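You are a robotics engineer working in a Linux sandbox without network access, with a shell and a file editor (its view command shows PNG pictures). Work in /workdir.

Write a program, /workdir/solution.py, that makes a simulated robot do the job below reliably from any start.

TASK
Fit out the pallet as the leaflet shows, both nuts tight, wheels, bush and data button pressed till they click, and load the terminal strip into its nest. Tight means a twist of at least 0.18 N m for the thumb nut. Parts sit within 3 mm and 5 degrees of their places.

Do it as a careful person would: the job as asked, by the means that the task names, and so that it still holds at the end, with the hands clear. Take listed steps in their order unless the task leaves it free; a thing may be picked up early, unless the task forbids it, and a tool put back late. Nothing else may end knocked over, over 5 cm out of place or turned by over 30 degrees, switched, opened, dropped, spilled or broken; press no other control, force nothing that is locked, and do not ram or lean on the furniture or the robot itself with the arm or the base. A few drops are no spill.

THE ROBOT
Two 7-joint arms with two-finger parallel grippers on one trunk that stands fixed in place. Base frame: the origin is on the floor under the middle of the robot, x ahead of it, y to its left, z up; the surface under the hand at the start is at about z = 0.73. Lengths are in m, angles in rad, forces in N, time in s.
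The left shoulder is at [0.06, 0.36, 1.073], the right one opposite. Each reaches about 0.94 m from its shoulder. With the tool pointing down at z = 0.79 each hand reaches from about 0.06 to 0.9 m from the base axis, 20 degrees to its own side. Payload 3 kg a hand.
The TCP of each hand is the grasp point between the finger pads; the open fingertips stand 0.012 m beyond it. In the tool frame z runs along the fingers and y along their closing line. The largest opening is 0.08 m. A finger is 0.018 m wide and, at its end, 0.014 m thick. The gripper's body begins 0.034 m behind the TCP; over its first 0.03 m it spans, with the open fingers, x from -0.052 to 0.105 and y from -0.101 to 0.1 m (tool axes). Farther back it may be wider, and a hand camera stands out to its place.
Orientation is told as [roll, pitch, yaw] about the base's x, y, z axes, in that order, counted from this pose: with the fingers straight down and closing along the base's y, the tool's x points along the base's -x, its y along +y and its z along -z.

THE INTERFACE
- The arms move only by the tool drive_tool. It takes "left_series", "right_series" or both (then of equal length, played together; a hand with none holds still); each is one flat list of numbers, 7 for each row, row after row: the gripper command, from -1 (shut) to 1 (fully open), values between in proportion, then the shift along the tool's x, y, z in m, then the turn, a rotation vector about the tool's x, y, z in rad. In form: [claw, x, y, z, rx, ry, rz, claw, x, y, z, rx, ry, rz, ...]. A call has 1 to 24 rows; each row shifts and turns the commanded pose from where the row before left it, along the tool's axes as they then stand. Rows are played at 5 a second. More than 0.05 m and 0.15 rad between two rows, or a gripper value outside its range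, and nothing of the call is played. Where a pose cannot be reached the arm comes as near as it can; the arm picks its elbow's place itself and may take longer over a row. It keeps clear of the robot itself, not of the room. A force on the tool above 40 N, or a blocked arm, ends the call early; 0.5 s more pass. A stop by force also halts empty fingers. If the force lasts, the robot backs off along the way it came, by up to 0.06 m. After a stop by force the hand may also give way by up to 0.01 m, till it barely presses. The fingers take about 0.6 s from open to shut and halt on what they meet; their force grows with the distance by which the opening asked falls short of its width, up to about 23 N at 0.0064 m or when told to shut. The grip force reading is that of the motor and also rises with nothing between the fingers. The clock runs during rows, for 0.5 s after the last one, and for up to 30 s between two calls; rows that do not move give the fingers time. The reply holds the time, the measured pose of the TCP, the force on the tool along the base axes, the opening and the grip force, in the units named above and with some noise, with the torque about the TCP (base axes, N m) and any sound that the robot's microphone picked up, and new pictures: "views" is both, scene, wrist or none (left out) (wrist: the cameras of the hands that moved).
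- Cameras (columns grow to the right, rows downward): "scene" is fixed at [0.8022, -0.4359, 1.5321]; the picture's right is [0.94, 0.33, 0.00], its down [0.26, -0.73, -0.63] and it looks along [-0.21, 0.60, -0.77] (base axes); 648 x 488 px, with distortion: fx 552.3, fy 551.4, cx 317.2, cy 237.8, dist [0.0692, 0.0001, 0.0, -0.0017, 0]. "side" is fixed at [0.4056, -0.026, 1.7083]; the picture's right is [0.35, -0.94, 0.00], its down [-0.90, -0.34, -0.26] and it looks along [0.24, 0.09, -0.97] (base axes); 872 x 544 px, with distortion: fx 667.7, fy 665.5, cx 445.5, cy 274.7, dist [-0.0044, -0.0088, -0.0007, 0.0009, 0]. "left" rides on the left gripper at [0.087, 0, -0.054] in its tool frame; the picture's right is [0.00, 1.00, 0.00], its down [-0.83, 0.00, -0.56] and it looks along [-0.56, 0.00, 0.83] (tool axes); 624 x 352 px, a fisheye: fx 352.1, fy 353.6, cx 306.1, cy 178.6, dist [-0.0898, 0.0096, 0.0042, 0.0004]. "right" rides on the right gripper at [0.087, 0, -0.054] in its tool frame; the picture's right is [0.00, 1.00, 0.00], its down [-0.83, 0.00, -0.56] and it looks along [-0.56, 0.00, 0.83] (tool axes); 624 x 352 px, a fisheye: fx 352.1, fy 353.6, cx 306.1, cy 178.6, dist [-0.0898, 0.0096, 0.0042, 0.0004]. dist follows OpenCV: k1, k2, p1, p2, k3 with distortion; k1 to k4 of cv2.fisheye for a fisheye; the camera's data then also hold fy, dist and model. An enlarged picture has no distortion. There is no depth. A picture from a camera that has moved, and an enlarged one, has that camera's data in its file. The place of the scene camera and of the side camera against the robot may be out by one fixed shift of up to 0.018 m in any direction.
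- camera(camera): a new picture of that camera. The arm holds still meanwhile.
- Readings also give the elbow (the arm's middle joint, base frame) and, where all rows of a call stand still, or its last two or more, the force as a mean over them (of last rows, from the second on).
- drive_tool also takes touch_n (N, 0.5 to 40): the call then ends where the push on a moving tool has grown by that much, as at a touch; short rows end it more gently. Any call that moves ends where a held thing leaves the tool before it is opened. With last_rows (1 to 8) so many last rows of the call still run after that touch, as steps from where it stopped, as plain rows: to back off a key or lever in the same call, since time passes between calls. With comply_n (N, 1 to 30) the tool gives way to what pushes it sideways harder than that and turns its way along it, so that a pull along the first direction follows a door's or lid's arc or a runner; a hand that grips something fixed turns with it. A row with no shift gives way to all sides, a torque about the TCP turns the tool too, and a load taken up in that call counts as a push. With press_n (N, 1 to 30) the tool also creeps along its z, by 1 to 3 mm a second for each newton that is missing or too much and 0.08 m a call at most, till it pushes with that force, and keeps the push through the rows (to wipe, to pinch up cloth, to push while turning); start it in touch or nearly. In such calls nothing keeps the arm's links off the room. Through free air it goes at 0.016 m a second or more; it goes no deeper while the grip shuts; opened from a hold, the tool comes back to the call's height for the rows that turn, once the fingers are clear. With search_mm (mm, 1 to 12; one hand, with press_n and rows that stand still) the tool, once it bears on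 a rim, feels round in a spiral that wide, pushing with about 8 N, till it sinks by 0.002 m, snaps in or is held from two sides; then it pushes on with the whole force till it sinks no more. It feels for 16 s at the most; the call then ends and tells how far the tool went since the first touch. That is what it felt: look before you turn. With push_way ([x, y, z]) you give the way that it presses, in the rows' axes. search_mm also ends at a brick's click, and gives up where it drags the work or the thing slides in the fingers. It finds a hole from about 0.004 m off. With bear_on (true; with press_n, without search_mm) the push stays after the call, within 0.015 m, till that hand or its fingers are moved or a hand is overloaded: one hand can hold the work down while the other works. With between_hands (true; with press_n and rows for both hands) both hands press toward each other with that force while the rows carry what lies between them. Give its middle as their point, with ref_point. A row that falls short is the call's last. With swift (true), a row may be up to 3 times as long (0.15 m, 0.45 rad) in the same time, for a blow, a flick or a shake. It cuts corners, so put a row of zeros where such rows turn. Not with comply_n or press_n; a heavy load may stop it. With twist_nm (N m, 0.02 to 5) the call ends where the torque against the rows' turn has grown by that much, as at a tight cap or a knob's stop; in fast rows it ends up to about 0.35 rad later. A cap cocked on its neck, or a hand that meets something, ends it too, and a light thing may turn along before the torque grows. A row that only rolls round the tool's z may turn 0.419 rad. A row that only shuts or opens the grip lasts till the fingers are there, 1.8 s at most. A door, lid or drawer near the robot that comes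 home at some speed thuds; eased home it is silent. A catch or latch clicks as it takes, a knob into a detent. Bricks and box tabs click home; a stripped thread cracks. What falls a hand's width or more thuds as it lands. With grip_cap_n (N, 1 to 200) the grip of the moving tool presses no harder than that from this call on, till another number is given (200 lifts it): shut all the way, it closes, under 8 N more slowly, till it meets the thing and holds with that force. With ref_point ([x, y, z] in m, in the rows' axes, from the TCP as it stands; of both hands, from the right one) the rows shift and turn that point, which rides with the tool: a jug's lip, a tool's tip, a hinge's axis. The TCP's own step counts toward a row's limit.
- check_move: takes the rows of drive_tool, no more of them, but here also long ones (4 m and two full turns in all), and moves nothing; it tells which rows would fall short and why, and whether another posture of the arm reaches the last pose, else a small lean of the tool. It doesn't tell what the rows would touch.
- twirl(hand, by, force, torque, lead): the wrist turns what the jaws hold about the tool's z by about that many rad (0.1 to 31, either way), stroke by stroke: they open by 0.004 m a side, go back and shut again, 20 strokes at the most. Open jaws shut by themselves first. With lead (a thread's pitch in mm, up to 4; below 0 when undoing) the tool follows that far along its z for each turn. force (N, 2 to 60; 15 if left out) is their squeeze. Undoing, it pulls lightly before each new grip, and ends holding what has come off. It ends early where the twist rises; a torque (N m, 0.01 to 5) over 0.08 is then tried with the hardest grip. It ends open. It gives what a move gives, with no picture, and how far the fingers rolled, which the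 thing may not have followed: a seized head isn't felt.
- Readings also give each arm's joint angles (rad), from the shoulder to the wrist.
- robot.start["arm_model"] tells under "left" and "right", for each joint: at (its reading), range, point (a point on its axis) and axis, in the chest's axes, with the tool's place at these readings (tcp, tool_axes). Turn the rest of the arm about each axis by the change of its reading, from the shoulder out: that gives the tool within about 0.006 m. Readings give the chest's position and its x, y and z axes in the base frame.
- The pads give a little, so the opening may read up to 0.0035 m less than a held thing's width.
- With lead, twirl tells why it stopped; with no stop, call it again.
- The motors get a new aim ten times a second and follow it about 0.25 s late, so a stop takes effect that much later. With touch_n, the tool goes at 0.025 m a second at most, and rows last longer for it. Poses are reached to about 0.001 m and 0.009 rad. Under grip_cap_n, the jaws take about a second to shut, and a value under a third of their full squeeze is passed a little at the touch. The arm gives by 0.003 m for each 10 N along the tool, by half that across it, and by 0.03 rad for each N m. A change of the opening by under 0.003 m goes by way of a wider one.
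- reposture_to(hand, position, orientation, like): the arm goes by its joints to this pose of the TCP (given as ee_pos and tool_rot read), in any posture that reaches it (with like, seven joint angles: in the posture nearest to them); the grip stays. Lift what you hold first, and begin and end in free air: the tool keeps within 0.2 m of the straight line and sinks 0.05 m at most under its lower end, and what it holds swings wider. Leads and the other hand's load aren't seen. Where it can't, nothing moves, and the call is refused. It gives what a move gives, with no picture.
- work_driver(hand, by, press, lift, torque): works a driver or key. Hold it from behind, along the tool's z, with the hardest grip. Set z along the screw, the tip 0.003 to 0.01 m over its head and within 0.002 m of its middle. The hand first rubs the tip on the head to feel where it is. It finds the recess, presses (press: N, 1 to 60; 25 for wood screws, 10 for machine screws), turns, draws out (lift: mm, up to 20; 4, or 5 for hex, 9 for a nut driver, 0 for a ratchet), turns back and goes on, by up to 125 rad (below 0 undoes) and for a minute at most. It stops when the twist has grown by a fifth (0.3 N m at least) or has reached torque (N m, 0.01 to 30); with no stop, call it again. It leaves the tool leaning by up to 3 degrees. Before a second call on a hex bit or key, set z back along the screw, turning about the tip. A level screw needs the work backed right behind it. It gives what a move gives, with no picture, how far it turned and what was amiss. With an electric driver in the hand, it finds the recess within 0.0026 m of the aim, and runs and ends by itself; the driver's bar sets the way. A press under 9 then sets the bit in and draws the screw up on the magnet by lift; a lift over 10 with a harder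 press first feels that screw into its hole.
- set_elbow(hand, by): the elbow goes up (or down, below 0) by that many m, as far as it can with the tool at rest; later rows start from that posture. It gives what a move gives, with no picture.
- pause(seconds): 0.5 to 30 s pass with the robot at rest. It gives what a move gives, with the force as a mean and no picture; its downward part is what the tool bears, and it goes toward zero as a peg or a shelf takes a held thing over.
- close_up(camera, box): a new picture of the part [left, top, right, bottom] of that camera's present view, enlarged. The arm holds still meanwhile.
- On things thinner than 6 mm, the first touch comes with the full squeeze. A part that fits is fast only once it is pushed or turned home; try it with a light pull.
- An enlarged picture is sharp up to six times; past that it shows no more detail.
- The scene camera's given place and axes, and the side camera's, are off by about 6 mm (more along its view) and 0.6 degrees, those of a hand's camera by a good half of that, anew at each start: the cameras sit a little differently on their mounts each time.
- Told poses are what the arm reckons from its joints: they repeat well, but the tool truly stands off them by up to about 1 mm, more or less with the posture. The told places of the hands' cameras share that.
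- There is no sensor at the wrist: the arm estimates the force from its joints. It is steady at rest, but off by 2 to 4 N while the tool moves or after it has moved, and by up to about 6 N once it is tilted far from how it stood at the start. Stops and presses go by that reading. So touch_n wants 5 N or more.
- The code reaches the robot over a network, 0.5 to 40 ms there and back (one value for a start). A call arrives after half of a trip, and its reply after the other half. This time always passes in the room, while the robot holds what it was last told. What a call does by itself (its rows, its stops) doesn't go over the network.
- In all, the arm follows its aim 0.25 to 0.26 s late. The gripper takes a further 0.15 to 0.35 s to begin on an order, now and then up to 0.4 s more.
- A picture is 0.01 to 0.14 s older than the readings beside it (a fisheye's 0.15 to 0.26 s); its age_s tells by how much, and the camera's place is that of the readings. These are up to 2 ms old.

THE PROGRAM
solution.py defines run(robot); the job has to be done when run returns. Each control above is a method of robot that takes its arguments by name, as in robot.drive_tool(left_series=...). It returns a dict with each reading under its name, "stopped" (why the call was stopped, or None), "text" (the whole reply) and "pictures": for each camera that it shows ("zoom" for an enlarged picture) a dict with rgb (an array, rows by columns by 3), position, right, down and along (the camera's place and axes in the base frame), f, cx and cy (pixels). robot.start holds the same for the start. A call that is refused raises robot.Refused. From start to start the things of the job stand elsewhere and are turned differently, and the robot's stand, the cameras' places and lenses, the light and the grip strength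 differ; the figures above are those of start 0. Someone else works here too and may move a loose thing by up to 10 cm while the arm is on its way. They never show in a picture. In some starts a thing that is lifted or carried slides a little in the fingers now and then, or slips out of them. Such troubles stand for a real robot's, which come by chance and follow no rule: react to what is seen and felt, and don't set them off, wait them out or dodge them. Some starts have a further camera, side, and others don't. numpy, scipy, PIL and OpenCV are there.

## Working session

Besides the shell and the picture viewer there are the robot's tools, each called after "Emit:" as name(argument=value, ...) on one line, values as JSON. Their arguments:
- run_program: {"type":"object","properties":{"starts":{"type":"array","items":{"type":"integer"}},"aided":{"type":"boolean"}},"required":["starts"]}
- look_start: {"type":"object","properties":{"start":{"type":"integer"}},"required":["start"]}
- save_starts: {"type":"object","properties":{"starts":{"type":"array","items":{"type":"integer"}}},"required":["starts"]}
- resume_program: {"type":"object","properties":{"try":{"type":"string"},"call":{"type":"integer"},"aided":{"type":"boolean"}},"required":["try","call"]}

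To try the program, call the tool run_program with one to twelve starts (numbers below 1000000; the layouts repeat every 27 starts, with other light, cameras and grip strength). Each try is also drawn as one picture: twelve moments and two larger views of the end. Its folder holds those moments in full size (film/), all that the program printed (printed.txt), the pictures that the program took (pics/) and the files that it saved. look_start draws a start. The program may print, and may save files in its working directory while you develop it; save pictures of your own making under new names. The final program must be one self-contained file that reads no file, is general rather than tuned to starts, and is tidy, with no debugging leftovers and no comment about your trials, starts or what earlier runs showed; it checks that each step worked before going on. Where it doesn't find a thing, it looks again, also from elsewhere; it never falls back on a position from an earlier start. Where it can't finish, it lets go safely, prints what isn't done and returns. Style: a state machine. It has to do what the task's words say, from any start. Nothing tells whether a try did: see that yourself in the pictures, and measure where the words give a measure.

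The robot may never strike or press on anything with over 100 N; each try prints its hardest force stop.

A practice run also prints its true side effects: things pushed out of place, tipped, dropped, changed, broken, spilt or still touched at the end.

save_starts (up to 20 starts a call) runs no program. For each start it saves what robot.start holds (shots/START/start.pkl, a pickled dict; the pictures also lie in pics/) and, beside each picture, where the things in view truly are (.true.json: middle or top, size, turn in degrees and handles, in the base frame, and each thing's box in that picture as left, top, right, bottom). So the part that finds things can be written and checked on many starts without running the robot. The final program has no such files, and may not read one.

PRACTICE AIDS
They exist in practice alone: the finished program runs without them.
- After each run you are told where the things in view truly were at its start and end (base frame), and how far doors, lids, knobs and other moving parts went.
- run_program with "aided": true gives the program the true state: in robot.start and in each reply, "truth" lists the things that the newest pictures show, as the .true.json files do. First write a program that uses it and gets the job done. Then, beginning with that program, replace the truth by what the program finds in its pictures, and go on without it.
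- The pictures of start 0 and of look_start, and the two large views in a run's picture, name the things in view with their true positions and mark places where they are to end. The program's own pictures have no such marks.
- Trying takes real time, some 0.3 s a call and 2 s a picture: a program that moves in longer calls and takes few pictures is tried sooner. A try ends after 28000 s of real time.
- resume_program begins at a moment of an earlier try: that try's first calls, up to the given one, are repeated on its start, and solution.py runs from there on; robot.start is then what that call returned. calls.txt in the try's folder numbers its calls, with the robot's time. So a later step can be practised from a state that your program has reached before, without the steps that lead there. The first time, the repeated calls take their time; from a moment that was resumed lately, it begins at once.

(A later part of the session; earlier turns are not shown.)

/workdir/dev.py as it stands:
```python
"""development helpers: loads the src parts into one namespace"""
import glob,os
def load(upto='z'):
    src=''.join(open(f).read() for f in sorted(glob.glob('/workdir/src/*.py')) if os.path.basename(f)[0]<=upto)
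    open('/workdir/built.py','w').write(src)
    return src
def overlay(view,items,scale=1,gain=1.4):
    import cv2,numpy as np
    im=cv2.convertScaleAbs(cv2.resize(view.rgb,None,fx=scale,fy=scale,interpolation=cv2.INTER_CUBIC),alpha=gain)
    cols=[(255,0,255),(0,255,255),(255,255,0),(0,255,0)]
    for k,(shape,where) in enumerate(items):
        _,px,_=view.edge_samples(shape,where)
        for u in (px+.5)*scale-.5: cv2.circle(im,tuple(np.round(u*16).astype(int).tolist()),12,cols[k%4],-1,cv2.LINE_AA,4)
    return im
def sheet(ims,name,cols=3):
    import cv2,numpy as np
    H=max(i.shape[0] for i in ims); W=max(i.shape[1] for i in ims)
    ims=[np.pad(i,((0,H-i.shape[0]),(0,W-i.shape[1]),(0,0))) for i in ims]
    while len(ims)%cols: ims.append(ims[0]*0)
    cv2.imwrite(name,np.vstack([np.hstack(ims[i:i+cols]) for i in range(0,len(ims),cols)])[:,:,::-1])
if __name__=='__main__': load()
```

```bash
cd /workdir && sed -n 1,240p src/h_job.py
```

```text
# ---------------------------------------------------------------- looking round the table

# Where a hand's camera looks over the board from: its place in the board's frame.
FIRST_STATIONS = ((-0.21, 0.27, 0.36), (-0.21, 0, 0.36), (-0.21, -0.24, 0.36))
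FURTHER_STATIONS = ((-0.2, -0.36, 0.27), (-0.2, -0.12, 0.27), (-0.2, 0.12, 0.27), (-0.2, 0.36, 0.27),
                    (-0.09, 0.3, 0.3), (-0.09, 0, 0.3), (-0.09, -0.3, 0.3))
SEARCH_ORDER = (NEST, STRIP, NUT, BUTTON, BUSH, WHEEL, FLAG, DOWEL)


def matched(kind, where, like):
    """Of all poses in which a part looks as it does in the first, the nearest to the second."""
    if kind.reversible and where[:3, 2] @ like[:3, 2] < 0:
        where = where @ pose(rotation=about_x(math.pi))
    if kind.spins == ROUND:
        return pose(where[:3, 3], swing(like[:3, 2], where[:3, 2]) @ like[:3, :3])
    poses = spun(kind, [where])
    return poses[turn_between(poses, like).argmin()]


def misfit(kind, where, like):
    """How far, and by what angle, a part is from a pose."""
    change = difference(matched(kind, where, like), like)
    return np.linalg.norm(change[:3]), np.linalg.norm(change[3:])


def look_again(arm, bench, part):
    """The part as the arm's camera now sees it near its known place."""
    kind, ground = part.kind, bench.ground()
    view = arm.close_up(part.pose[:3, 3], kind.radius + 12 * MM, bench.near_things(part))
    guesses = [settle(kind, start, view, ground) for start in (part.pose, view.best_shift(kind.shape, part.pose, 6 * MM))]
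    if max(score for _, score in guesses) < 0.75:
        guesses.append(identify(kind, part.pose, view, ground))
    return Part(kind, *max(guesses, key=lambda guess: guess[1]))


def search_holders(arm, bench, overview):
    for kind, where in bench.holders():
        known = any(distance(where, part.pose) < 0.01 for part in bench.loose)
        if not known and kind in bench.missing() and overview.shows(apply(where, kind.shape.skin)).all():
            view = arm.close_up(where[:3, 3], kind.radius + 12 * MM, bench.near_things())
            start = view.best_shift(kind.shape, where, 4 * MM)
            found = Part(kind, *settle(kind, start, view, bench.ground()))
            if found.score >= RECOGNISED and found.tilt < 15 * DEG:
                bench.enter(found)


def search_table(arm, bench, overview, everywhere):
    """Takes a close look at whatever has the colour and size of a part that is needed."""
    middle, half = ((0.04, 0.02), (0.22, 0.53)) if everywhere else ((0.015, 0.055), (0.185, 0.445))
    plan = Plan(overview, apply(bench.board, [*middle, 6 * MM]), half, MM)
    for shape, where in bench.near_things() + [(LEAFLET, bench.leaflet)]:
        if shape is HOLDERS or shape is LEAFLET or shape is PALLET and not everywhere:
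            plan.cover(shape, where)
    known = [(part.kind.shape, part.pose) for part in bench.loose if part.score > 0.8 or part.kind in (DOWEL, FLAG)]
    for shape, where in bench.fitted() + known:
        plan.cover(shape, where)
    ground = bench.ground()
    for kind in SEARCH_ORDER:
        unsure = len(bench.open_seats(kind)) - sum(shape is kind.shape for shape, _ in known)
        for _ in range(unsure + 2 if unsure and (everywhere or kind not in (DOWEL, FLAG)) else 0):
            spot = plan.best_spot(kind)
            if spot is None or unsure == 0:
                break
            view = arm.close_up(spot[:3, 3], kind.radius + 12 * MM, [(HOLDERS, bench.board), (PALLET, bench.pallet)])
            found = Part(kind, *identify(kind, spot, view, ground))
            plan.colours[kind.colour] &= ~plan.outline(kind.shape, spot, 2 * MM)
            if found.score >= RECOGNISED:
                bench.enter(found)
                plan.cover(kind.shape, found.pose)
                unsure -= found.score > 0.8


def measure_pallet(arm, bench, point, screens=()):
    """Takes a wide picture round the point, and refines the pallet's pose by it. Returns the view."""
    view = arm.close_up(point, 0.11, [*bench.fitted(), *screens])
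    level = pose([*bench.pallet[:2, 3], PLATE_TOP], about_z(yaw_of(bench.pallet)))
    where, score = fit(PALLET, level, [view], (3, 3, 0.6, 0.1, 0.1, 1.5), (4, 2.5, 1.5, 1, 0.6, 0.4))
    if score < 0.4:
        raise Mishap("the pallet is not where it was")
    bench.pallet = where
    return view


def measure_seated(view, bench, seat):
    """The part that the view shows in a seat."""
    view.screens = view.screens[:1] + bench.near_things(seat)
    return Part(seat.kind, *fit(seat.kind.shape, seat.on(bench.pallet), [view], (1, 1, 1.5, 2, 2, 2), (1.5, 1, 0.6, 0.4)))


def sits_right(part, bench, seat):
    shift, angle = misfit(part.kind, part.pose, seat.on(bench.pallet))
    return part.score > 0.45 and shift < 2.5 * MM and angle < 4.5 * DEG


def measure_held(arm, kind, held):
    """How a part sits in the fingers, in the tool's frame, given how it was thought to; or None."""
    tool = arm.pose
    where = tool @ held
    view = arm.close_up(where[:3, 3], kind.radius + 6 * MM)
    where, score = fit(kind.shape, where, [view], (2, 0.4, 0.5, 1, 5, 1), (2, 1.2, 0.7, 0.4), axes=tool[:3, :3])
    return inverse(tool) @ matched(kind, where, tool @ held) if score > 0.4 else None


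# ---------------------------------------------------------------- the state machine

class State(Enum):
    FIND_KIT = auto()
    CALIBRATE = auto()
    SURVEY = auto()
    CHOOSE = auto()
    PULL_PALLET = auto()
    APPROACH = auto()
    GRASP = auto()
    CARRY = auto()
    INSERT = auto()
    SET_DOWN = auto()
    CHECK = auto()
    TIGHTEN = auto()
    INSPECT = auto()
    RECOVER = auto()
    FINISH = auto()
    END = auto()


MOST_MISHAPS = 12
NUT_RUN = 6  # mm that a nut goes down its stud till it is tight
NUT_GRIP_HEIGHT = 0.0327
NUT_OPENING = (NUT.width + 2 * RELEASE_PLAY) * MM
RUNNING_STROKE = [[0, 0, 0.1 * MM, 0, 0, math.pi / 8]] * 8
PROVING_STROKE = [[0, 0, 0, 0, 0, 0.08]] * 20
PROVING_TWISTS = (0.32, 0.29, 0.27, 0.25, 0.24, 0.23)  # the wrist may read up to 0.05 N m too much


def is_held(arm, width):
    return -3.6 < arm.opening / MM - width < 1.5


class Job:
    """Each state is a method of the same name that does its step, checks it and returns the next state."""

    def __init__(self, robot):
        self.robot = robot
        self.readings = dict(robot.start, clicks=0)
        self.arms = [Arm(robot, hand, self.readings) for hand in HANDS]
        self.bench = Bench()
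        self.planner = Planner(self.arms, self.bench)
        self.calibrated = False
        self.move = None  # the move under way
        self.held = None  # its part's pose in the tool's frame, while it is held
        self.tries = 0    # of the present step
        self.mishaps = 0

    def run(self):
        state = State.FIND_KIT
        while state is not State.END:
            try:
                state = getattr(self, state.name.lower())()
            except (Mishap, self.robot.Refused) as trouble:
                print(f"{state.name}: {trouble}")
                self.mishaps += 1
                state = State.RECOVER if self.mishaps < MOST_MISHAPS + 3 else State.END
        undone = [seat.kind.name for seat in self.bench.seats if not seat.done]
        print("Not done: " + ", ".join(undone) if undone else "The pallet is fitted out.")

    def park(self, arm):
        if distance(arm.aim, arm.home) > 0.02:
            arm.move(*route(arm, arm.home, self.bench.terrain()))

    def travel(self, arm, goal, load=None):
        """Brings one hand over all things to the goal and to rest, with the other one out of its way."""
        for other in self.arms:
            if other is not arm:
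                self.park(other)
        arm.move(*route(arm, goal, self.bench.terrain(), load), settle=3)

    def look_from(self, eye, side):
        """Puts the camera of the hand on that side at a place. Returns the arm and what it sees."""
        arm = self.arms[0 if side >= 0 else 1]
        arm.set_opening(0.08)
        self.travel(arm, pose(eye - TOOL_DOWN @ arm.mount[:3, 3], TOOL_DOWN))
        return arm, arm.overview()

    def look_at_pallet(self, arm, turn_by):
        middle = self.bench.pallet[:3, 3]
        viewpoint = self.planner.viewpoint(arm, middle, 0.24, turn_by)
        if viewpoint is None:
            raise Mishap(f"the {arm.hand} hand has no view of the pallet")
        arm.set_opening(0.08)
        self.travel(arm, viewpoint)
        return middle

    def find_kit(self):
        for eye in np.array([(0.5, 0.085, 1.14), (0.56, 0.085, 1.2), (0.5, -0.12, 1.2), (0.5, 0.28, 1.2)]):
            _, view = self.look_from(eye, eye[1])
            board = find_board(view)
            pallet = None if board is None else find_pallet(view, board)
            if pallet is not None:
                self.bench.board, self.bench.pallet, self.bench.leaflet = board, pallet, find_leaflet([view], board)
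                return State.SURVEY if self.calibrated else State.CALIBRATE
        raise Mishap("the kit's board and the pallet are not to be seen")

    def calibrate(self):
        for arm in reversed(self.arms):
            views = [arm.close_up(self.look_at_pallet(arm, turn_by), 0.11) for turn_by in (0, -1, 1)]
            start, _ = fit(PALLET, self.bench.pallet, views[:1], (10, 10, 0.1, 0.05, 0.05, 3), (12, 8, 5, 3))
            correction, pallet = calibrate(views, PALLET, pose([*start[:2, 3], PLATE_TOP], about_z(yaw_of(start))))
            if agreement(PALLET, pallet, views) < 0.5:
                raise Mishap(f"the {arm.hand} camera's pictures of the pallet do not agree")
            arm.correction, self.bench.pallet = correction, pallet
        self.calibrated = True
        return State.SURVEY

    def survey(self):
        bench = self.bench
        bench.loose = []
        for station in FIRST_STATIONS + FURTHER_STATIONS:
            arm, view = self.look_from(apply(bench.board, station), station[1])
            if station in FIRST_STATIONS:
                bench.board = fit(BOARD, bench.board, [view], (5, 5, 0.1, 0.05, 0.05, 0.5), (8, 5, 3, 2))[0]
                bench.leaflet = fit(LEAFLET, bench.leaflet, [view], (4, 4, 0.1, 0.05, 0.05, 0.5), (8, 5, 3))[0]
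            search_holders(arm, bench, view)
            search_table(arm, bench, view, everywhere=station not in FIRST_STATIONS)
            if not bench.missing() and station not in FIRST_STATIONS[:-1]:
                return State.CHOOSE
        raise Mishap("not found: " + ", ".join(kind.name for kind in bench.missing()))

    def choose(self):
        bench, planner = self.bench, self.planner
        seat = next((seat for seat in bench.seats if not seat.done), None)
        if seat is None:
            return State.INSPECT
        if any(other.filled and not other.done for other in bench.seats):
            return State.TIGHTEN
        if not any(other.filled for other in bench.seats) and planner.pallet_pull(0.016):
            lane = [(PALLET, shifted(bench.pallet, [-planner.pallet_pull(0.024), 0, 0]))]
            in_lane = [part for part in bench.loose
                       if Terrain(lane).under(apply(part.pose, part.kind.shape.skin), 12).max() > BOARD_TOP]
            if not in_lane:
```

```bash
cd /workdir && sed -n 240,470p src/h_job.py; cat tail.py mk.py
```

```text
            if not in_lane:
                return State.PULL_PALLET
            moves = (planner.fetching(part, None, lane) for part in in_lane)
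        else:
            moves = (planner.fetching(*pair) for pair in planner.pairing(bench.parts(seat.kind), bench.open_seats(seat.kind)))
        self.move = next(filter(None, moves), None)
        if self.move is None:
            raise Mishap(f"there is no way to go on with the {seat.kind.name}")
        return State.APPROACH

    def pull_pallet(self):
        """Both hands lift the pallet by its front posts and bring it within easy reach."""
        bench, pull = self.bench, self.planner.pallet_pull(0.024)
        grips = [self.planner.post_grip(arm) for arm in self.arms]
        if any(grip is None for grip in grips):
            raise Mishap("the pallet's posts are out of reach")
        self.park(self.arms[1])
        for arm, grip in zip(self.arms, grips):
            arm.set_opening(0.024)
            arm.move(*route(arm, raised(grip, 0.03), bench.terrain()), settle=3)
            if arm.feel_to(grip, 9):
                raise Mishap("a finger met something beside the pallet's post")
        for arm in self.arms:
            arm.work_fingers(0)
            if not 4 * MM < arm.opening < 10 * MM:
                raise Mishap("a hand missed the pallet's post")
        for shift, step in ((5 * MM * UP, 2 * MM), ([-pull, 0, 0], 5 * MM), (-5 * MM * UP, 2 * MM)):
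            move_together(self.arms, shift, step)
        bench.pallet = shifted(bench.pallet, [-pull, 0, 0])
        for arm in self.arms:
            arm.work_fingers(0.018)
        move_together(self.arms, 0.05 * UP, 0.02)
        measure_pallet(self.arms[0], bench, self.look_at_pallet(self.arms[0], 0))
        return State.CHOOSE

    def approach(self):
        move = self.move
        arm, part = move.arm, move.part
        arm.set_opening((move.grip.width + 2 * move.play) * MM)
        self.travel(arm, raised(move.pick @ pose((0, 0, -0.025)), 0.025))
        seen = look_again(arm, self.bench, part)
        if seen.score < 0.45:
            raise Mishap(f"the {part.kind.name} is not where it was")
        shift, angle = misfit(part.kind, seen.pose, part.pose)
        move.pick = matched(part.kind, seen.pose, part.pose) @ inverse(part.pose) @ move.pick
        part.pose = seen.pose
        self.tries += 1
        if (shift > 2.5 * MM or angle > 6 * DEG) and self.tries < 3:
            return State.CHOOSE
        return State.GRASP

    def grasp(self):
        move = self.move
        arm, kind = move.arm, move.part.kind
        self.tries = 0
        arm.move(raised(move.pick, 0.022), settle=2)
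        if arm.feel_to(move.pick, 9):
            raise Mishap(f"a finger met something beside the {kind.name}")
        arm.work_fingers(0)
        if not is_held(arm, move.grip.width):
            raise Mishap(f"the fingers missed the {kind.name}")
        self.bench.loose.remove(move.part)
        self.held = shifted(inverse(move.grip.tool), (inverse(arm.pose) @ move.pick)[:3, 3] * [1, 0, 1])
        arm.move(raised(arm.aim, 0.016), step=0.004)
        return State.CARRY

    def carry(self):
        """Brings the part over its target, and sees how the two lie to each other."""
        move, bench = self.move, self.bench
        arm, kind = move.arm, move.part.kind
        skin = apply(self.held, kind.shape.skin)
        self.travel(arm, raised(move.target, (kind.travel + 12) * MM) @ inverse(self.held), skin)
        if not is_held(arm, move.grip.width):
            raise Mishap(f"the {kind.name} slipped out of the fingers")
        held = measure_held(arm, kind, self.held)
        if held is None and move.seat:
            raise Mishap(f"the {kind.name} has shifted in the fingers")
        self.held = self.held if held is None else held
        if not move.seat:
            return State.SET_DOWN
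        load = [(kind.shape, arm.pose @ self.held)]
        view = measure_pallet(arm, bench, move.target[:3, 3], load)
        target = move.seat.on(bench.pallet)
        if kind is STRIP:
            seat = next(seat for seat in bench.seats if seat.kind is NEST)
            view.screens = view.screens[:1] + load + bench.fitted(seat)
            nest, _ = fit(NEST.shape, seat.on(bench.pallet), [view], (0.7, 0.7, 0.2, 0.1, 0.1, 0.7), (1.2, 0.8, 0.5, 0.4))
            target = nest @ inverse(seat.on(bench.pallet)) @ target
        move.target = matched(kind, target, arm.pose @ self.held)
        return State.INSERT

    def insert(self):
        move = self.move
        arm, kind, clicks = move.arm, move.part.kind, self.readings["clicks"]
        goal = move.target @ inverse(self.held)
        arm.move(raised(goal, (kind.travel + 4) * MM), settle=2)
        for force in (6, 12, 20, 28) if kind.clicks else (6, 12):
            arm.push_down(goal[2, 3], force)
            short = (arm.pose[2, 3] - goal[2, 3]) / MM
            if short > 0.7 * kind.travel and self.tries and force == 6:
                arm.play(arm.still(2), press_n=10, search_mm=3, push_way=(-arm.aim[2, :3]).tolist())
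                short = (arm.pose[2, 3] - goal[2, 3]) / MM
            if self.readings["clicks"] > clicks if kind.clicks else short < 2:
                move.seat.filled, self.tries = True, 0
                self.let_go()
                return State.CHECK
            if short > 0.7 * kind.travel and force > 6:
                break
        arm.move(raised(arm.aim, (kind.travel + 5) * MM), step=0.005)
        self.tries += 1
        if self.tries > 2:
            raise Mishap(f"the {kind.name} does not go home")
        return State.CARRY

    def let_go(self):
        arm = self.move.arm
        arm.work_fingers((self.move.grip.width + 2 * RELEASE_PLAY) * MM)
        self.held = None
        arm.move(raised(arm.aim, 0.015), raised(arm.aim, 0.045), step=0.012, settle=3)

    def set_down(self):
        move = self.move
        arm, kind = move.arm, move.part.kind
        goal = matched(kind, move.target, arm.pose @ self.held) @ inverse(self.held)
        arm.move(raised(goal, 0.015))
        arm.push_down(goal[2, 3], 6)
        self.let_go()
        part = Part(kind, righted(kind, levelled(move.target)))
        self.bench.loose.append(part)
        seen = look_again(arm, self.bench, part)
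        if seen.score < 0.45:
            raise Mishap(f"the {kind.name} did not stay where it was put")
        part.pose = seen.pose
        return State.CHOOSE

    def check(self):
        bench, seat = self.bench, self.move.seat
        view = measure_pallet(self.move.arm, bench, seat.on(bench.pallet)[:3, 3])
        if not sits_right(measure_seated(view, bench, seat), bench, seat):
            raise Mishap(f"the {seat.kind.name} does not show in its seat")
        seat.done = seat.kind is not NUT
        return State.CHOOSE

    def tighten(self):
        bench = self.bench
        seat = next(seat for seat in bench.seats if seat.filled and not seat.done)
        point = apply(bench.pallet, [*np.array(seat.at) * MM, NUT_GRIP_HEIGHT])
        arm = min(self.arms, key=lambda arm: np.linalg.norm(arm.shoulder - point))
        rotation = tool_rotation(arm.bearing(point) + arm.side * np.mean(arm.roll_range) + math.pi / 2)
        arm.set_opening(NUT_OPENING)
        self.travel(arm, raised(pose(point, rotation), 0.035))
        measure_pallet(arm, bench, point)
        start = pose(apply(bench.pallet, [*np.array(seat.at) * MM, NUT_GRIP_HEIGHT]), rotation)
        arm.move(raised(start, 0.02), settle=2)
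        if arm.feel_to(start, 9):
            raise Mishap("a finger met something beside the thumb nut")
        if not any(self.stroke(arm, start, RUNNING_STROKE, 0.25) for _ in range(18)):
            raise Mishap("the thumb nut does not come to a stop")
        if not any(self.stroke(arm, start, PROVING_STROKE, twist) for twist in PROVING_TWISTS):
            raise Mishap("the thumb nut does not come tight")
        arm.move(raised(start, 0.015), raised(start, 0.04), step=0.012, settle=3)
        seat.height = NUT.seated - NUT_RUN
        if not sits_right(measure_seated(measure_pallet(arm, bench, point), bench, seat), bench, seat):
            raise Mishap("the thumb nut is not down on the nest")
        seat.done = True
        return State.CHOOSE

    @staticmethod
    def stroke(arm, start, steps, twist):
        """Grips the nut, turns it, lets go and turns back. Returns whether it stood up to that twist."""
        arm.set_opening(0)
        stood = arm.play(arm.still(1) + arm.own_rows(steps), twist_nm=twist)
        gripped = is_held(arm, NUT.width)
        arm.set_opening(NUT_OPENING)
        arm.play(arm.still(1) + arm.rows_back(start))
        if not gripped:
            raise Mishap("the thumb nut is not in the fingers")
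        return stood

    def inspect(self):
        """Looks the pallet over from several sides; a seat that is empty from all of them is opened again."""
        bench = self.bench
        doubtful = [seat for seat in bench.seats if seat.filled]
        for arm, turn_by in itertools.product(self.arms, (0, -1, 1)):
            view = measure_pallet(arm, bench, self.look_at_pallet(arm, turn_by))
            doubtful = [seat for seat in doubtful if not sits_right(measure_seated(view, bench, seat), bench, seat)]
            if not doubtful:
                break
        for seat in bench.seats:
            seat.filled = seat.filled and seat not in doubtful
            seat.done = seat.filled and (seat.done or seat.kind is not NUT)
            seat.height = seat.height if seat.filled else seat.kind.seated
        return State.FINISH if all(seat.done for seat in bench.seats) else State.SURVEY

    def recover(self):
        """Puts down what is still held, gets the hands clear, and takes stock."""
        self.planner.doubt += 0.5
        self.tries = 0
        if self.held is not None and is_held(self.move.arm, self.move.grip.width):
            return self.put_aside()
        self.held = None
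        for arm in self.arms:
            if arm.pose[2, 3] < PLATE_TOP + 0.06:
                arm.work_fingers(max(arm.opening + 6 * MM, (arm.claw + 1) * 0.04))
                arm.move(raised(arm.aim, 0.05), step=0.012, settle=2)
        if self.mishaps >= MOST_MISHAPS:
            return State.FINISH
        return State.INSPECT if any(seat.filled for seat in self.bench.seats) else State.FIND_KIT

    def put_aside(self):
        move, terrain = self.move, self.bench.terrain()
        for spots in self.planner.stopovers(move.part, ()):
            cost, target = self.planner.placing(move.arm, move.part.kind, move.grip, terrain, spots, move.arm.aim)
            if np.isfinite(cost):
                break
        else:
            target = move.pick @ inverse(move.grip.tool)
        move.target, move.seat = target, None
        return State.CARRY

    def finish(self):
        for arm in self.arms:
            self.park(arm)
        return State.END


def run(robot):
    Job(robot).run()


# ---- development logging (not part of the final program)
import time as _time, pickle as _pickle, traceback as _tb
np.set_printoptions(precision=1, suppress=True, linewidth=220)
_log = open('log.txt', 'w')
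_S = dict(calls=0, t=0.0, pics=0, job=None, truth=[])
def L(*a): print(*a, file=_log, flush=True)
def P(p): return f"{p[:3,3]*1e3} tilt {angle_between(p[:3,2],UP)/DEG:.1f} yaw {yaw_of(p)/DEG:.1f}"
class _Robot:
    def __init__(s, r): s.r = r; s.start = r.start; s.Refused = r.Refused
    def __getattr__(s, name):
        def call(**kw):
            _S['calls'] += 1
            rep = getattr(s.r, name)(**kw)
            _S['t'] = rep.get('time_s', _S['t'])
            if rep.get('pictures'): _S['pics'] += 1
            if rep.get('truth'): _S['truth'] = rep['truth']
            if name == 'drive_tool':
                h = 'left' if 'left_series' in kw else 'right'
                extra = [x for x in rep['text'].split('\n') if not re.match(r'(time_s|left_|right_|chest|truth|left joints|right joints|stops so far)', x.strip())]
                opts = {k: v for k, v in kw.items() if 'series' not in k}
                if opts or extra or abs(np.array(rep[h+'_wrist_force'])).max() > 7:
                    L(f"    [{_S['calls']}] {h[0]} {opts} {np.array(rep[h+'_ee_pos'])*1e3} F{np.array(rep[h+'_wrist_force'])} Tz {rep[h+'_ft_torque'][2]} op {rep[h+'_opening']*1e3:.1f}", ' | '.join(x[:110] for x in extra))
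            return rep
        return call
def _wrap_state(name):
    f = getattr(Job, name)
    def g(self):
        L(f"[{_S['calls']} p{_S['pics']}] {_S['t']:.0f}s cpu {_time.process_time():.0f} {name.upper()}")
        try: r = f(self)
        except Mishap as e: L('  MISHAP', e); raise
        m = self.move
        if name == 'choose' and r is State.APPROACH:
            ln = lambda p: angle_between(p[:3, 2], -UP) / DEG
            L(f"  {m.part.kind.name} {P(m.part.pose)} {m.arm.hand} -> {m.seat.at if m.seat else 'spot '+P(m.target)} cost {m.cost:.1f} w {m.grip.width:.1f} play {m.play} lean {ln(m.pick):.0f}/{ln(m.target@m.grip.tool):.0f}")
        if name == 'survey':
            for p in self.bench.loose: L('  ', p.kind.name, P(p.pose), f'{p.score:.2f}')
        if name in ('find_kit', 'survey', 'calibrate', 'pull_pallet'):
            b = self.bench; L('  board', P(b.board), 'pallet', P(b.pallet), 'leaflet', P(b.leaflet))
        if name == 'calibrate':
            for a in self.arms: L('  corr', a.correction[:3, 3] * 1e3, turn_vector(a.correction[:3, :3]) / DEG)
        if name == 'carry' and r is State.INSERT: L('  target', P(m.target), 'tool z goal %.1f' % ((m.target @ inverse(self.held))[2, 3] * 1e3))
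        return r
    setattr(Job, name, g)
for _s in State:
    if _s is not State.END: _wrap_state(_s.name.lower())
def _wrap(name, show):
    f = globals()[name]
    def g(*a, **k):
        r = f(*a, **k); L(f"  p{_S['pics']} {name}:", show(r, *a, **k)); return r
    globals()[name] = g
def _d(a, b): d = difference(a, b); return f"{d[:3]*1e3} {d[3:]/DEG}"
_wrap('look_again', lambda r, arm, b, part: f"{r.score:.2f} {_d(matched(r.kind, r.pose, part.pose), part.pose)}")
_wrap('identify', lambda r, kind, spot, *a: f"{kind.name} {r[1]:.2f} {P(r[0])} from {spot[:2,3]*1e3}")
_wrap('measure_seated', lambda r, view, b, seat: f"{seat.kind.name} {r.score:.2f} {_d(matched(r.kind, r.pose, seat.on(b.pallet)), seat.on(b.pallet))}")
_wrap('measure_pallet', lambda r, arm, b, *a: f"{P(b.pallet)} {agreement(PALLET, b.pallet, [r]):.2f}")
def _held(r, arm, kind, held):
    return ('None' if r is None else _d(r, held)) + f' op {arm.opening*1e3:.1f} gf {arm.readings[arm.hand+"_finger_force"]}'
_wrap('measure_held', _held)
_cu = Arm.close_up
def run(robot):
    job = _S['job'] = Job(_Robot(robot))
    try: job.run()
    except Exception: L(_tb.format_exc()); raise
    print(f"t {_S['t']:.0f} calls {_S['calls']} mishaps {job.mishaps} cpu {_time.process_time():.0f}")
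"""builds solution.py: mk.py [final]"""
import dev,sys
src=dev.load('z')
if 'final' not in sys.argv: src+=open('/workdir/tail.py').read()
compile(src,'solution.py','exec'); open('/workdir/solution.py','w').write(src)
```

```bash
cd /workdir && cat src/c_vision.py src/f_finding.py
```

```text
# ---------------------------------------------------------------- pictures and model fitting

class View:
    """A picture with its camera, and the things known to stand in front of others in it."""

    def __init__(self, picture, correction=None):
        self.picture = picture
        self.rgb = picture["rgb"]
        axes = np.column_stack([picture[key] for key in ("right", "down", "along")])
        self.told = pose(picture["position"], Rotation.from_matrix(axes).as_matrix())
        self.pose = self.told if correction is None else self.told @ correction
        self.focal = np.array([picture["f"], picture.get("fy", picture["f"])])
        self.centre = np.array([picture["cx"], picture["cy"]])
        self.size = np.array(self.rgb.shape[1::-1])
        self.lens = picture["dist"] if picture.get("model") == "fisheye" else None
        self.log = np.log(cv2.GaussianBlur(self.rgb.astype(np.float32), (0, 0), 0.7) + 12)
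        self.screens = []
        self.edge_maps = {}

    @property
    def eye(self):
        return self.pose[:3, 3]

    def project(self, points):
        return pixels_of(apply(inverse(self.pose), np.atleast_2d(points)), self.focal, self.centre, self.lens)

    def ray(self, pixel):
        flat = (np.asarray(pixel) - self.centre) / self.focal
        if self.lens is not None:
            flat = cv2.fisheye.undistortPoints(flat.reshape(1, 1, 2), np.eye(3), np.array(self.lens))[0, 0]
        return unit(self.pose[:3, :3] @ np.append(flat, 1))

    def on_level(self, pixel, height):
        ray = self.ray(pixel)
        return self.eye + ray * (height - self.eye[2]) / ray[2]

    def pixel_size(self, point):
        return np.linalg.norm(point - self.eye) / self.focal[0]

    def shows(self, points):
        """Which points are inside the picture and not behind a known thing."""
        pixels = self.project(points)
        shown = (pixels > 3).all(1) & (pixels < self.size - 4).all(1)
        for shape, where in self.screens:
            back = inverse(where)
            shown &= ~shape.hides(apply(back, points), apply(back, self.eye), 0.4 * MM)
        return shown

    def edge_samples(self, shape, where):
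        """The part's edges in view: their points in space, their pixels and their normals there."""
        points, tangents = shape.seen_edges(apply(inverse(where), self.eye))
        points, tangents = apply(where, points), tangents @ where[:3, :3].T
        shown = self.shows(points)
        points, tangents = points[shown], tangents[shown]
        pixels = self.project(points)
        along = unit(self.project(points + 0.1 * MM * tangents) - pixels)
        return points, pixels, np.c_[-along[:, 1], along[:, 0]]

    def slopes_across(self, pixels, normals, reach, blur):
        """Colour change per pixel along each normal, at the returned offsets."""
        step = max(0.5, blur / 2)
        count = math.ceil((reach + 2 * blur + 1) / step)
        offsets = np.arange(-count, count + 1) * step
        line = pixels[:, None] + normals[:, None] * offsets[:, None]
        along = np.c_[normals[:, 1], -normals[:, 0]][:, None]
        profile = sum(cv2.remap(self.log, (line + side * along).astype(np.float32), None, cv2.INTER_LINEAR,
                                borderMode=cv2.BORDER_REPLICATE) for side in (-3, -1.5, 0, 1.5, 3)) / 5
        slope = gaussian_filter1d(profile, blur / step, axis=1, order=1) / step
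        return offsets, np.linalg.norm(slope, axis=2)

    def nearest_edges(self, pixels, normals, reach):
        """For each pixel the offset of the best edge within reach, and that edge's clearness."""
        blur = max(0.8, reach / 8)
        offsets, slope = self.slopes_across(pixels, normals, reach, blur)
        inner = slope[:, 1:-1]
        peak = (inner >= slope[:, 2:]) & (inner >= slope[:, :-2]) & (np.abs(offsets[1:-1]) <= reach)
        best = np.argmax(peak * inner * np.exp(-(offsets[1:-1] / reach) ** 2), 1)
        rows = np.arange(len(pixels))
        before, top, after = (slope[rows, best + k] for k in range(3))
        fine = np.clip((before - after) / np.minimum(2 * (before - 2 * top + after), -1e-9), -0.5, 0.5)
        contrast = top * math.hypot(blur, 1.1)
        clearness = peak[rows, best] * np.clip((contrast - 0.025) / 0.045, 0, 1)
        return offsets[best + 1] + fine * (offsets[1] - offsets[0]), clearness

    def edge_map(self, blur):
        """For eight directions of an edge's normal, how clear such an edge is at each pixel."""
        if blur not in self.edge_maps:
            smooth = cv2.GaussianBlur(self.log, (0, 0), blur)
            across, down = (cv2.Sobel(smooth, cv2.CV_32F, *order, ksize=1) / 2 for order in ((1, 0), (0, 1)))
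            slopes = [np.linalg.norm(across * math.cos(a) + down * math.sin(a), axis=2) for a in np.arange(8) * math.pi / 8]
            contrast = np.array(slopes) * math.hypot(blur, 1.1)
            self.edge_maps[blur] = contrast / (contrast + 0.06)
        return self.edge_maps[blur]

    def best_shift(self, shape, where, reach):
        """The pose, moved across the line of sight by up to reach, where its edges show best."""
        _, pixels, normals = self.edge_samples(shape, where)
        size = self.pixel_size(where[:3, 3])
        step = max(1, round(0.5 * MM / size))
        steps = np.arange(-int(reach / size / step), int(reach / size / step) + 1) * step
        shifts = np.stack(np.meshgrid(steps, steps), -1).reshape(-1, 2)
        spots = np.clip(pixels[::2].round().astype(int) + shifts[:, None], 0, self.size - 1)
        directions = (np.arctan2(normals[::2, 1], normals[::2, 0]) * 8 / math.pi).round().astype(int) % 8
        best = shifts[self.edge_map(step)[directions, spots[..., 1], spots[..., 0]].sum(1).argmax()]
        origin = self.project(where[:3, 3])[0]
        return shifted(where, (self.ray(origin + best) - self.ray(origin)) * np.linalg.norm(where[:3, 3] - self.eye))


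def pixels_of(local, focal, centre, lens):
    """Pixels of points given in a camera's frame; lens holds a fisheye's coefficients."""
    if lens is None:
        return local[:, :2] / np.maximum(local[:, 2:], 1e-3) * focal + centre
    radius = np.linalg.norm(local[:, :2], axis=1) + 1e-12
    angle = np.arctan2(radius, local[:, 2])
    bent = angle * (1 + sum(k * angle ** (2 * i + 2) for i, k in enumerate(lens)))
    return local[:, :2] * (bent / radius)[:, None] * focal + centre


def edge_equations(view, shape, where, reach):
    """Linearised edge errors in m: their points, their gradients in space, their values, weights."""
    points, pixels, normals = view.edge_samples(shape, where)
    if len(points) == 0:
        return points, points, np.zeros(0), np.zeros(0)
    size = view.pixel_size(where[:3, 3])
    offsets, clearness = view.nearest_edges(pixels, normals, max(reach / size, 2))
    gradient = np.stack([((view.project(points + 1e-5 * axis) - pixels) * normals).sum(1) / 1e-5
                         for axis in np.eye(3)], 1)
    return points, gradient * size, offsets * size, clearness


def robust_solve(rows, errors, weights, scale, prior_rows, prior_errors):
    """Least squares that discounts errors beyond scale; the prior's rows are in standard deviations."""
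    step = np.zeros(rows.shape[1])
    for widen in (3, 2, 1, 1):
        weight = weights / (1 + ((errors - rows @ step) / (scale * widen)) ** 2) / (3 * scale) ** 2
        normal = (rows.T * weight) @ rows + prior_rows.T @ prior_rows
        step = np.linalg.solve(normal, (rows.T * weight) @ errors + prior_rows.T @ prior_errors)
    return step


def nudged(where, step):
    return pose(where[:3, 3] + step[:3], turn(step[3:]) @ where[:3, :3])


def difference(a, b):
    """Shift and turn, along the base axes, from pose b to pose a."""
    return np.r_[a[:3, 3] - b[:3, 3], turn_vector(a[:3, :3] @ b[:3, :3].T)]


def fit(shape, start, views, slack, reaches=(2, 1.2, 0.7, 0.4), axes=None, prior=None):
    """Refines a pose by the part's edges. slack is how far (mm, degrees) it may differ from the prior
    along and about the axes. Returns the pose and the share of its edges that were found."""
    prior = start if prior is None else prior
    axes = np.eye(3) if axes is None else axes
    prior_rows = np.kron(np.eye(2), axes.T) / (np.array(slack) * np.repeat([MM, DEG], 3))[:, None]
    where = start
    for reach in np.array(reaches) * MM:
        points, gradient, errors, weights = (
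            np.concatenate(part) for part in zip(*(edge_equations(v, shape, where, reach) for v in views)))
        if weights.sum() < 8:
            return where, 0.0
        rows = np.c_[gradient, np.cross(points - where[:3, 3], gradient)]
        pull = prior_rows @ difference(prior, where)
        where = nudged(where, robust_solve(rows, errors, weights, reach / 4, prior_rows, pull))
    return where, agreement(shape, where, views)


def agreement(shape, where, views):
    """The share of the part's edges that the pictures show where they should be."""
    found, total = 0.0, 0
    for view in views:
        tolerance = max(shape.roughness, 0.9 * view.pixel_size(where[:3, 3]))
        _, _, errors, clearness = edge_equations(view, shape, where, 1.5 * tolerance)
        found += (clearness * (np.abs(errors) < tolerance)).sum()
        total += len(errors)
    return found / max(total, 20)


def calibrate(views, shape, start):
    """How a hand's camera truly sits, from pictures of one still part: (correction, part's pose)."""
    correction, where = np.eye(4), start
    spread = np.r_[[5 * MM] * 3, [0.6 * DEG] * 3, [30 * MM] * 2, 0.4 * MM, [0.1 * DEG] * 2, 10 * DEG]
    for reach in np.array([8, 5, 3, 2, 1.2, 0.8, 0.6, 0.6]) * MM:
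        blocks = []
        for view in views:
            view.pose = view.told @ correction
            points, gradient, errors, weights = edge_equations(view, shape, where, reach)
            local, slope = apply(inverse(view.pose), points), gradient @ view.pose[:3, :3]
            blocks.append(np.c_[-slope, -np.cross(local, slope), gradient,
                                np.cross(points - where[:3, 3], gradient), errors, weights])
        table = np.vstack(blocks)
        pull = np.r_[difference(np.eye(4), correction), difference(start, where)] / spread
        step = robust_solve(table[:, :12], table[:, 12], table[:, 13], reach / 3, np.diag(1 / spread), pull)
        correction = correction @ pose(step[:3], turn(step[3:6]))
        where = nudged(where, step[6:])
    for view in views:
        view.pose = view.told @ correction
    return correction, where


# ---------------------------------------------------------------- finding things

# Log brightness, log red/green and log blue/green, each less that of the kit's green board.
PALETTE = {"board": (0, 0, 0), "table": (0.25, 0.15, 0.13), "grey": (0.45, 0.26, 0.05),
           "black": (-0.6, 0.18, 0.25), "yellow": (0.1, 0.44, -0.55), "orange": (0.1, 0.8, -0.3),
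           "red": (0, 0.9, 0.12), "blue": (0.1, -0.03, 0.36)}
BOARD_TONE = np.float32([4.45, -0.25, -0.03])
RECOGNISED = 0.55


def colours_of(tone):
    """For each name of the palette, where that is the nearest colour."""
    apart = [(((tone - np.float32(entry)) * np.float32([0.22, 1, 1])) ** 2).sum(-1) for entry in PALETTE.values()]
    nearest = np.argmin(apart, 0)
    return {name: nearest == index for index, name in enumerate(PALETTE)}


class Plan:
    """A picture redrawn on a level as seen from straight above, and sorted into colours."""

    def __init__(self, view, middle, half, cell, board_tone=None):
        self.view, self.cell = view, cell
        self.corner = middle - np.array([*half, 0])
        counts = (2 * np.array(half) / cell).astype(int)
        self.points = self.point(np.stack(np.indices(counts), -1))
        pixels = view.project(self.points.reshape(-1, 3)).reshape(*counts, 2).astype(np.float32)
        self.open = ((pixels > 1) & (pixels < view.size - 2)).all(-1)
        for shape, where in view.screens:
            self.cover(shape, where, 10 * MM)
        red, green, blue = cv2.split(cv2.remap(view.log, pixels, None, cv2.INTER_LINEAR))
        tone = np.stack([(red + green + blue) / 3, red - green, blue - green], -1)
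        if board_tone is None:
            on_board = colours_of(tone - BOARD_TONE)["board"] & self.open
            board_tone = np.median(tone[on_board], 0) if on_board.sum() > 2000 else BOARD_TONE
        self.board_tone = board_tone
        self.colours = colours_of(tone - board_tone)
        light = np.clip((tone[..., 0] - board_tone[0]) * self.open * 100 + 100, 0, 255).astype(np.uint8)
        around = cv2.medianBlur(light, 2 * round(30 * MM / cell) + 1)
        self.colours["white"] = self.colours["grey"] & (light > around.astype(int) + 12)

    def point(self, cells):
        return self.corner + np.concatenate([cells, np.zeros_like(cells[..., :1])], -1) * self.cell

    def disc(self, radius):
        return cv2.getStructuringElement(cv2.MORPH_ELLIPSE, (2 * round(radius / self.cell) + 1,) * 2)

    def outline(self, shape, where, margin=0.0):
        """Where a thing appears on the plan."""
        mask, eye = np.zeros(self.points.shape[:2], np.uint8), self.view.eye
        for hull in shape.hulls():
            rays = unit(apply(where, hull) - eye)
            points = eye + rays * (self.corner[2] - eye[2]) / np.minimum(rays[:, 2:], -0.05)
            cells = ((points - self.corner)[:, 1::-1] / self.cell).round().astype(np.int32)
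            cv2.fillConvexPoly(mask, cv2.convexHull(cells), 1)
        return cv2.dilate(mask, self.disc(margin)) > 0

    def cover(self, shape, where, margin=3 * MM):
        """Leaves a known thing out of all further search."""
        self.open &= ~self.outline(shape, where, margin)

    def rectangle(self, mask):
        """The level pose, long side along y, and the size of the largest patch."""
        count, labels, stats, _ = cv2.connectedComponentsWithStats(mask.astype(np.uint8))
        if count < 2:
            return None, np.zeros(2)
        label = 1 + stats[1:, cv2.CC_STAT_AREA].argmax()
        middle, size, angle = cv2.minAreaRect(np.argwhere(labels == label).astype(np.float32))
        yaw = wrap(2 * (angle + 90 * (size[0] > size[1])) * DEG) / 2
        return pose(self.point(np.array(middle)), about_z(yaw)), np.sort(size) * self.cell

    def best_spot(self, kind):
        """The level pose where the plan looks most like that kind of part, or None."""
        mask = (self.colours[kind.colour] & self.open).astype(np.uint8)
        if kind.spins == ROUND:
            radius = kind.width * MM / 2
            inner, outer, hole = self.disc(0.8 * radius), self.disc(1.5 * radius), self.disc(0.4 * radius)
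            inner, rim, hole = (np.pad(part, (len(outer) - len(part)) // 2) for part in (inner, self.disc(1.15 * radius), hole))
            kernel = (inner - hole) / (inner - hole).sum() - (outer - rim) / (outer - rim).sum() * 0.8
            share = cv2.GaussianBlur(cv2.filter2D(mask.astype(np.float32), -1, kernel), (0, 0), 1.5 * MM / self.cell)
            return pose(self.points.reshape(-1, 3)[share.argmax()]) if share.max() > 0.42 else None
        mask = cv2.morphologyEx(mask, cv2.MORPH_CLOSE, self.disc(4 * MM))
        return self.rectangle(cv2.morphologyEx(mask, cv2.MORPH_OPEN, self.disc(max(kind.width, 10) * MM / 3)))[0]


def find_board(view):
    plan = Plan(view, np.array([0.75, 0.05, BOARD_TOP]), (0.3, 0.6), 2 * MM)
    green = cv2.morphologyEx((plan.colours["board"] & plan.open).astype(np.uint8), cv2.MORPH_OPEN, plan.disc(3 * MM))
    where, size = plan.rectangle(green)
    if np.abs(size - 2 * MM * np.array(BOARD_HALF)).max() > 25 * MM:
        return None
    return fit(BOARD, where, [view], (15, 15, 0.1, 0.05, 0.05, 2), (12, 8, 5, 3))[0]


def find_pallet(view, board):
    plan = Plan(view, raised(board, PLATE_THICKNESS * MM)[:3, 3], (0.2, 0.33), 2 * MM)
    grey = plan.colours["grey"] & plan.open & plan.outline(BOARD_SLAB, board)
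    grey = cv2.morphologyEx(grey.astype(np.uint8), cv2.MORPH_CLOSE, plan.disc(2 * MM))
    where, size = plan.rectangle(cv2.morphologyEx(grey, cv2.MORPH_OPEN, plan.disc(20 * MM)))
    if np.abs(size - 2 * MM * np.array(PLATE_HALF)).max() > 20 * MM:
        return None
    return fit(PALLET, where, [view], (10, 10, 0.1, 0.05, 0.05, 4), (10, 6, 4, 2.5))[0]


def find_leaflet(views, board):
    """The leaflet behind the board: first along the board's edge by its white, then by its outline."""
    behind = board @ pose((BOARD_HALF[0] * MM + 8 * MM, 0, -BOARD_THICKNESS * MM))
    votes = 0
    for view in views:
        plan = Plan(view, apply(behind, [0.03, 0, 0.035]), (0.008, 0.4), 2 * MM, Plan(
            view, board[:3, 3], (0.12, 0.3), 3 * MM).board_tone)
        votes = votes + ((1.0 * ~(plan.colours["table"] | plan.colours["board"]) - 0.5) * plan.open).sum(0)
    best = np.convolve(votes, np.ones(LEAFLET_HALF_WIDTH + 1), "same").argmax()
    start = shifted(behind, [0, plan.points[0, best, 1] - behind[1, 3], 0])
    return fit(LEAFLET, start, views, (8, 10, 0.1, 0.05, 0.05, 1.5), (12, 8, 5, 3))[0]


def postures(kind, heading):
    """The ways that a part may lie, the likeliest first. heading is its long side's turn."""
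    if kind.spins == ROUND:
        rings = ((0, 1), (20, 8), (38, 10), (56, 12), (90, 18), (180, 1))
        return [about_z(2 * math.pi * index / count) @ about_x(tilt * DEG)
                for tilt, count in rings for index in range(count)]
    if kind is FLAG:
        return [about_z(heading + yaw * DEG) @ about_y(tilt * DEG)
                for tilt, yaws in ((0, (0, 90)), (90, range(0, 180, 15))) for yaw in yaws]
    tilts = (np.eye(3), about_x(8 * DEG), about_x(-8 * DEG), about_y(15 * DEG), about_y(-15 * DEG),
             about_y(90 * DEG), about_y(180 * DEG))
    return [about_z(heading + yaw) @ tilt for tilt in tilts for yaw in (0, math.pi)]


def righted(kind, where):
    """The same pose, told with the part's z up where both ends are alike and a round part's x level."""
    if kind.reversible and where[2, 2] < 0:
        where = where @ pose(rotation=about_x(math.pi))
    if kind.spins != ROUND:
        return where
    axis = where[:3, 2]
    bearing = math.atan2(axis[0], -axis[1]) if abs(axis[2]) < 0.9999 else 0.0
    return pose(where[:3, 3], about_z(bearing) @ about_x(angle_between(axis, UP)))


def levelled(where):
    """The nearest pose that has one of its axes upright."""
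    axis = where[:3, np.abs(where[2, :3]).argmax()]
    return pose(where[:3, 3], swing(axis, UP * np.sign(axis[2])) @ where[:3, :3])


def lowered(shape, where, view, ground):
    """The pose, moved along the line of sight till the part lies on the ground."""
    sight = (where[:3, 3] - view.eye) / (where[2, 3] - view.eye[2])
    shifts = np.outer(np.arange(TABLE_TOP, PLATE_TOP + 0.06, MM) - where[2, 3], sight)
    gaps = ground.gap(apply(where, shape.skin) + shifts[:, None], -3)
    first = np.argmax(gaps > 0)
    return shifted(where, shifts[first] - sight * min(gaps[first], MM))


def settle(kind, where, view, ground):
    """Refines the pose of a loose part, which lies level if it nearly does. Returns it and its agreement."""
    shape, reaches = kind.shape, (1.5, 1, 0.6, 0.4)
    where, score = fit(shape, where, [view], (3, 3, 1.5, 10, 10, 10), reaches, prior=lowered(shape, where, view, ground))
    on_flat = np.ptp(ground.under(apply(where, shape.skin), 2)) < 2 * MM
    if np.linalg.norm(difference(levelled(where), where)[3:]) < (25 if on_flat else 10) * DEG:
        level = lowered(shape, levelled(where), view, ground)
        level, level_score = fit(shape, level, [view], (3, 3, 0.4, 0.1, 0.1, 10), reaches)
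        if level_score > score - (0.12 if on_flat else 0.05):
            where, score = level, level_score
    return righted(kind, where), score


def identify(kind, spot, view, ground):
    """How a part lies that the view shows near the spot: its pose and agreement."""
    def merit(guess):
        where, score = guess
        return (score - 0.3) * math.sqrt(len(view.edge_samples(shape, where)[0])) * (1 + 0.08 * where[2, 2])

    shape, guesses = kind.shape, []
    for rotation in postures(kind, yaw_of(spot)):
        where = lowered(shape, pose(spot[:3, 3], rotation), view, ground)
        where = lowered(shape, view.best_shift(shape, where, 9 * MM), view, ground)
        reaches = (3, 2, 1, 0.6) if kind.width >= 30 else (1.5, 1, 0.6)
        guesses.append(fit(shape, where, [view], (4, 4, 1.5, 8, 8, 8), reaches))
    likeliest = sorted(guesses, key=merit, reverse=True)[:5]
    return max((settle(kind, where, view, ground) for where, _ in likeliest), key=merit)
```

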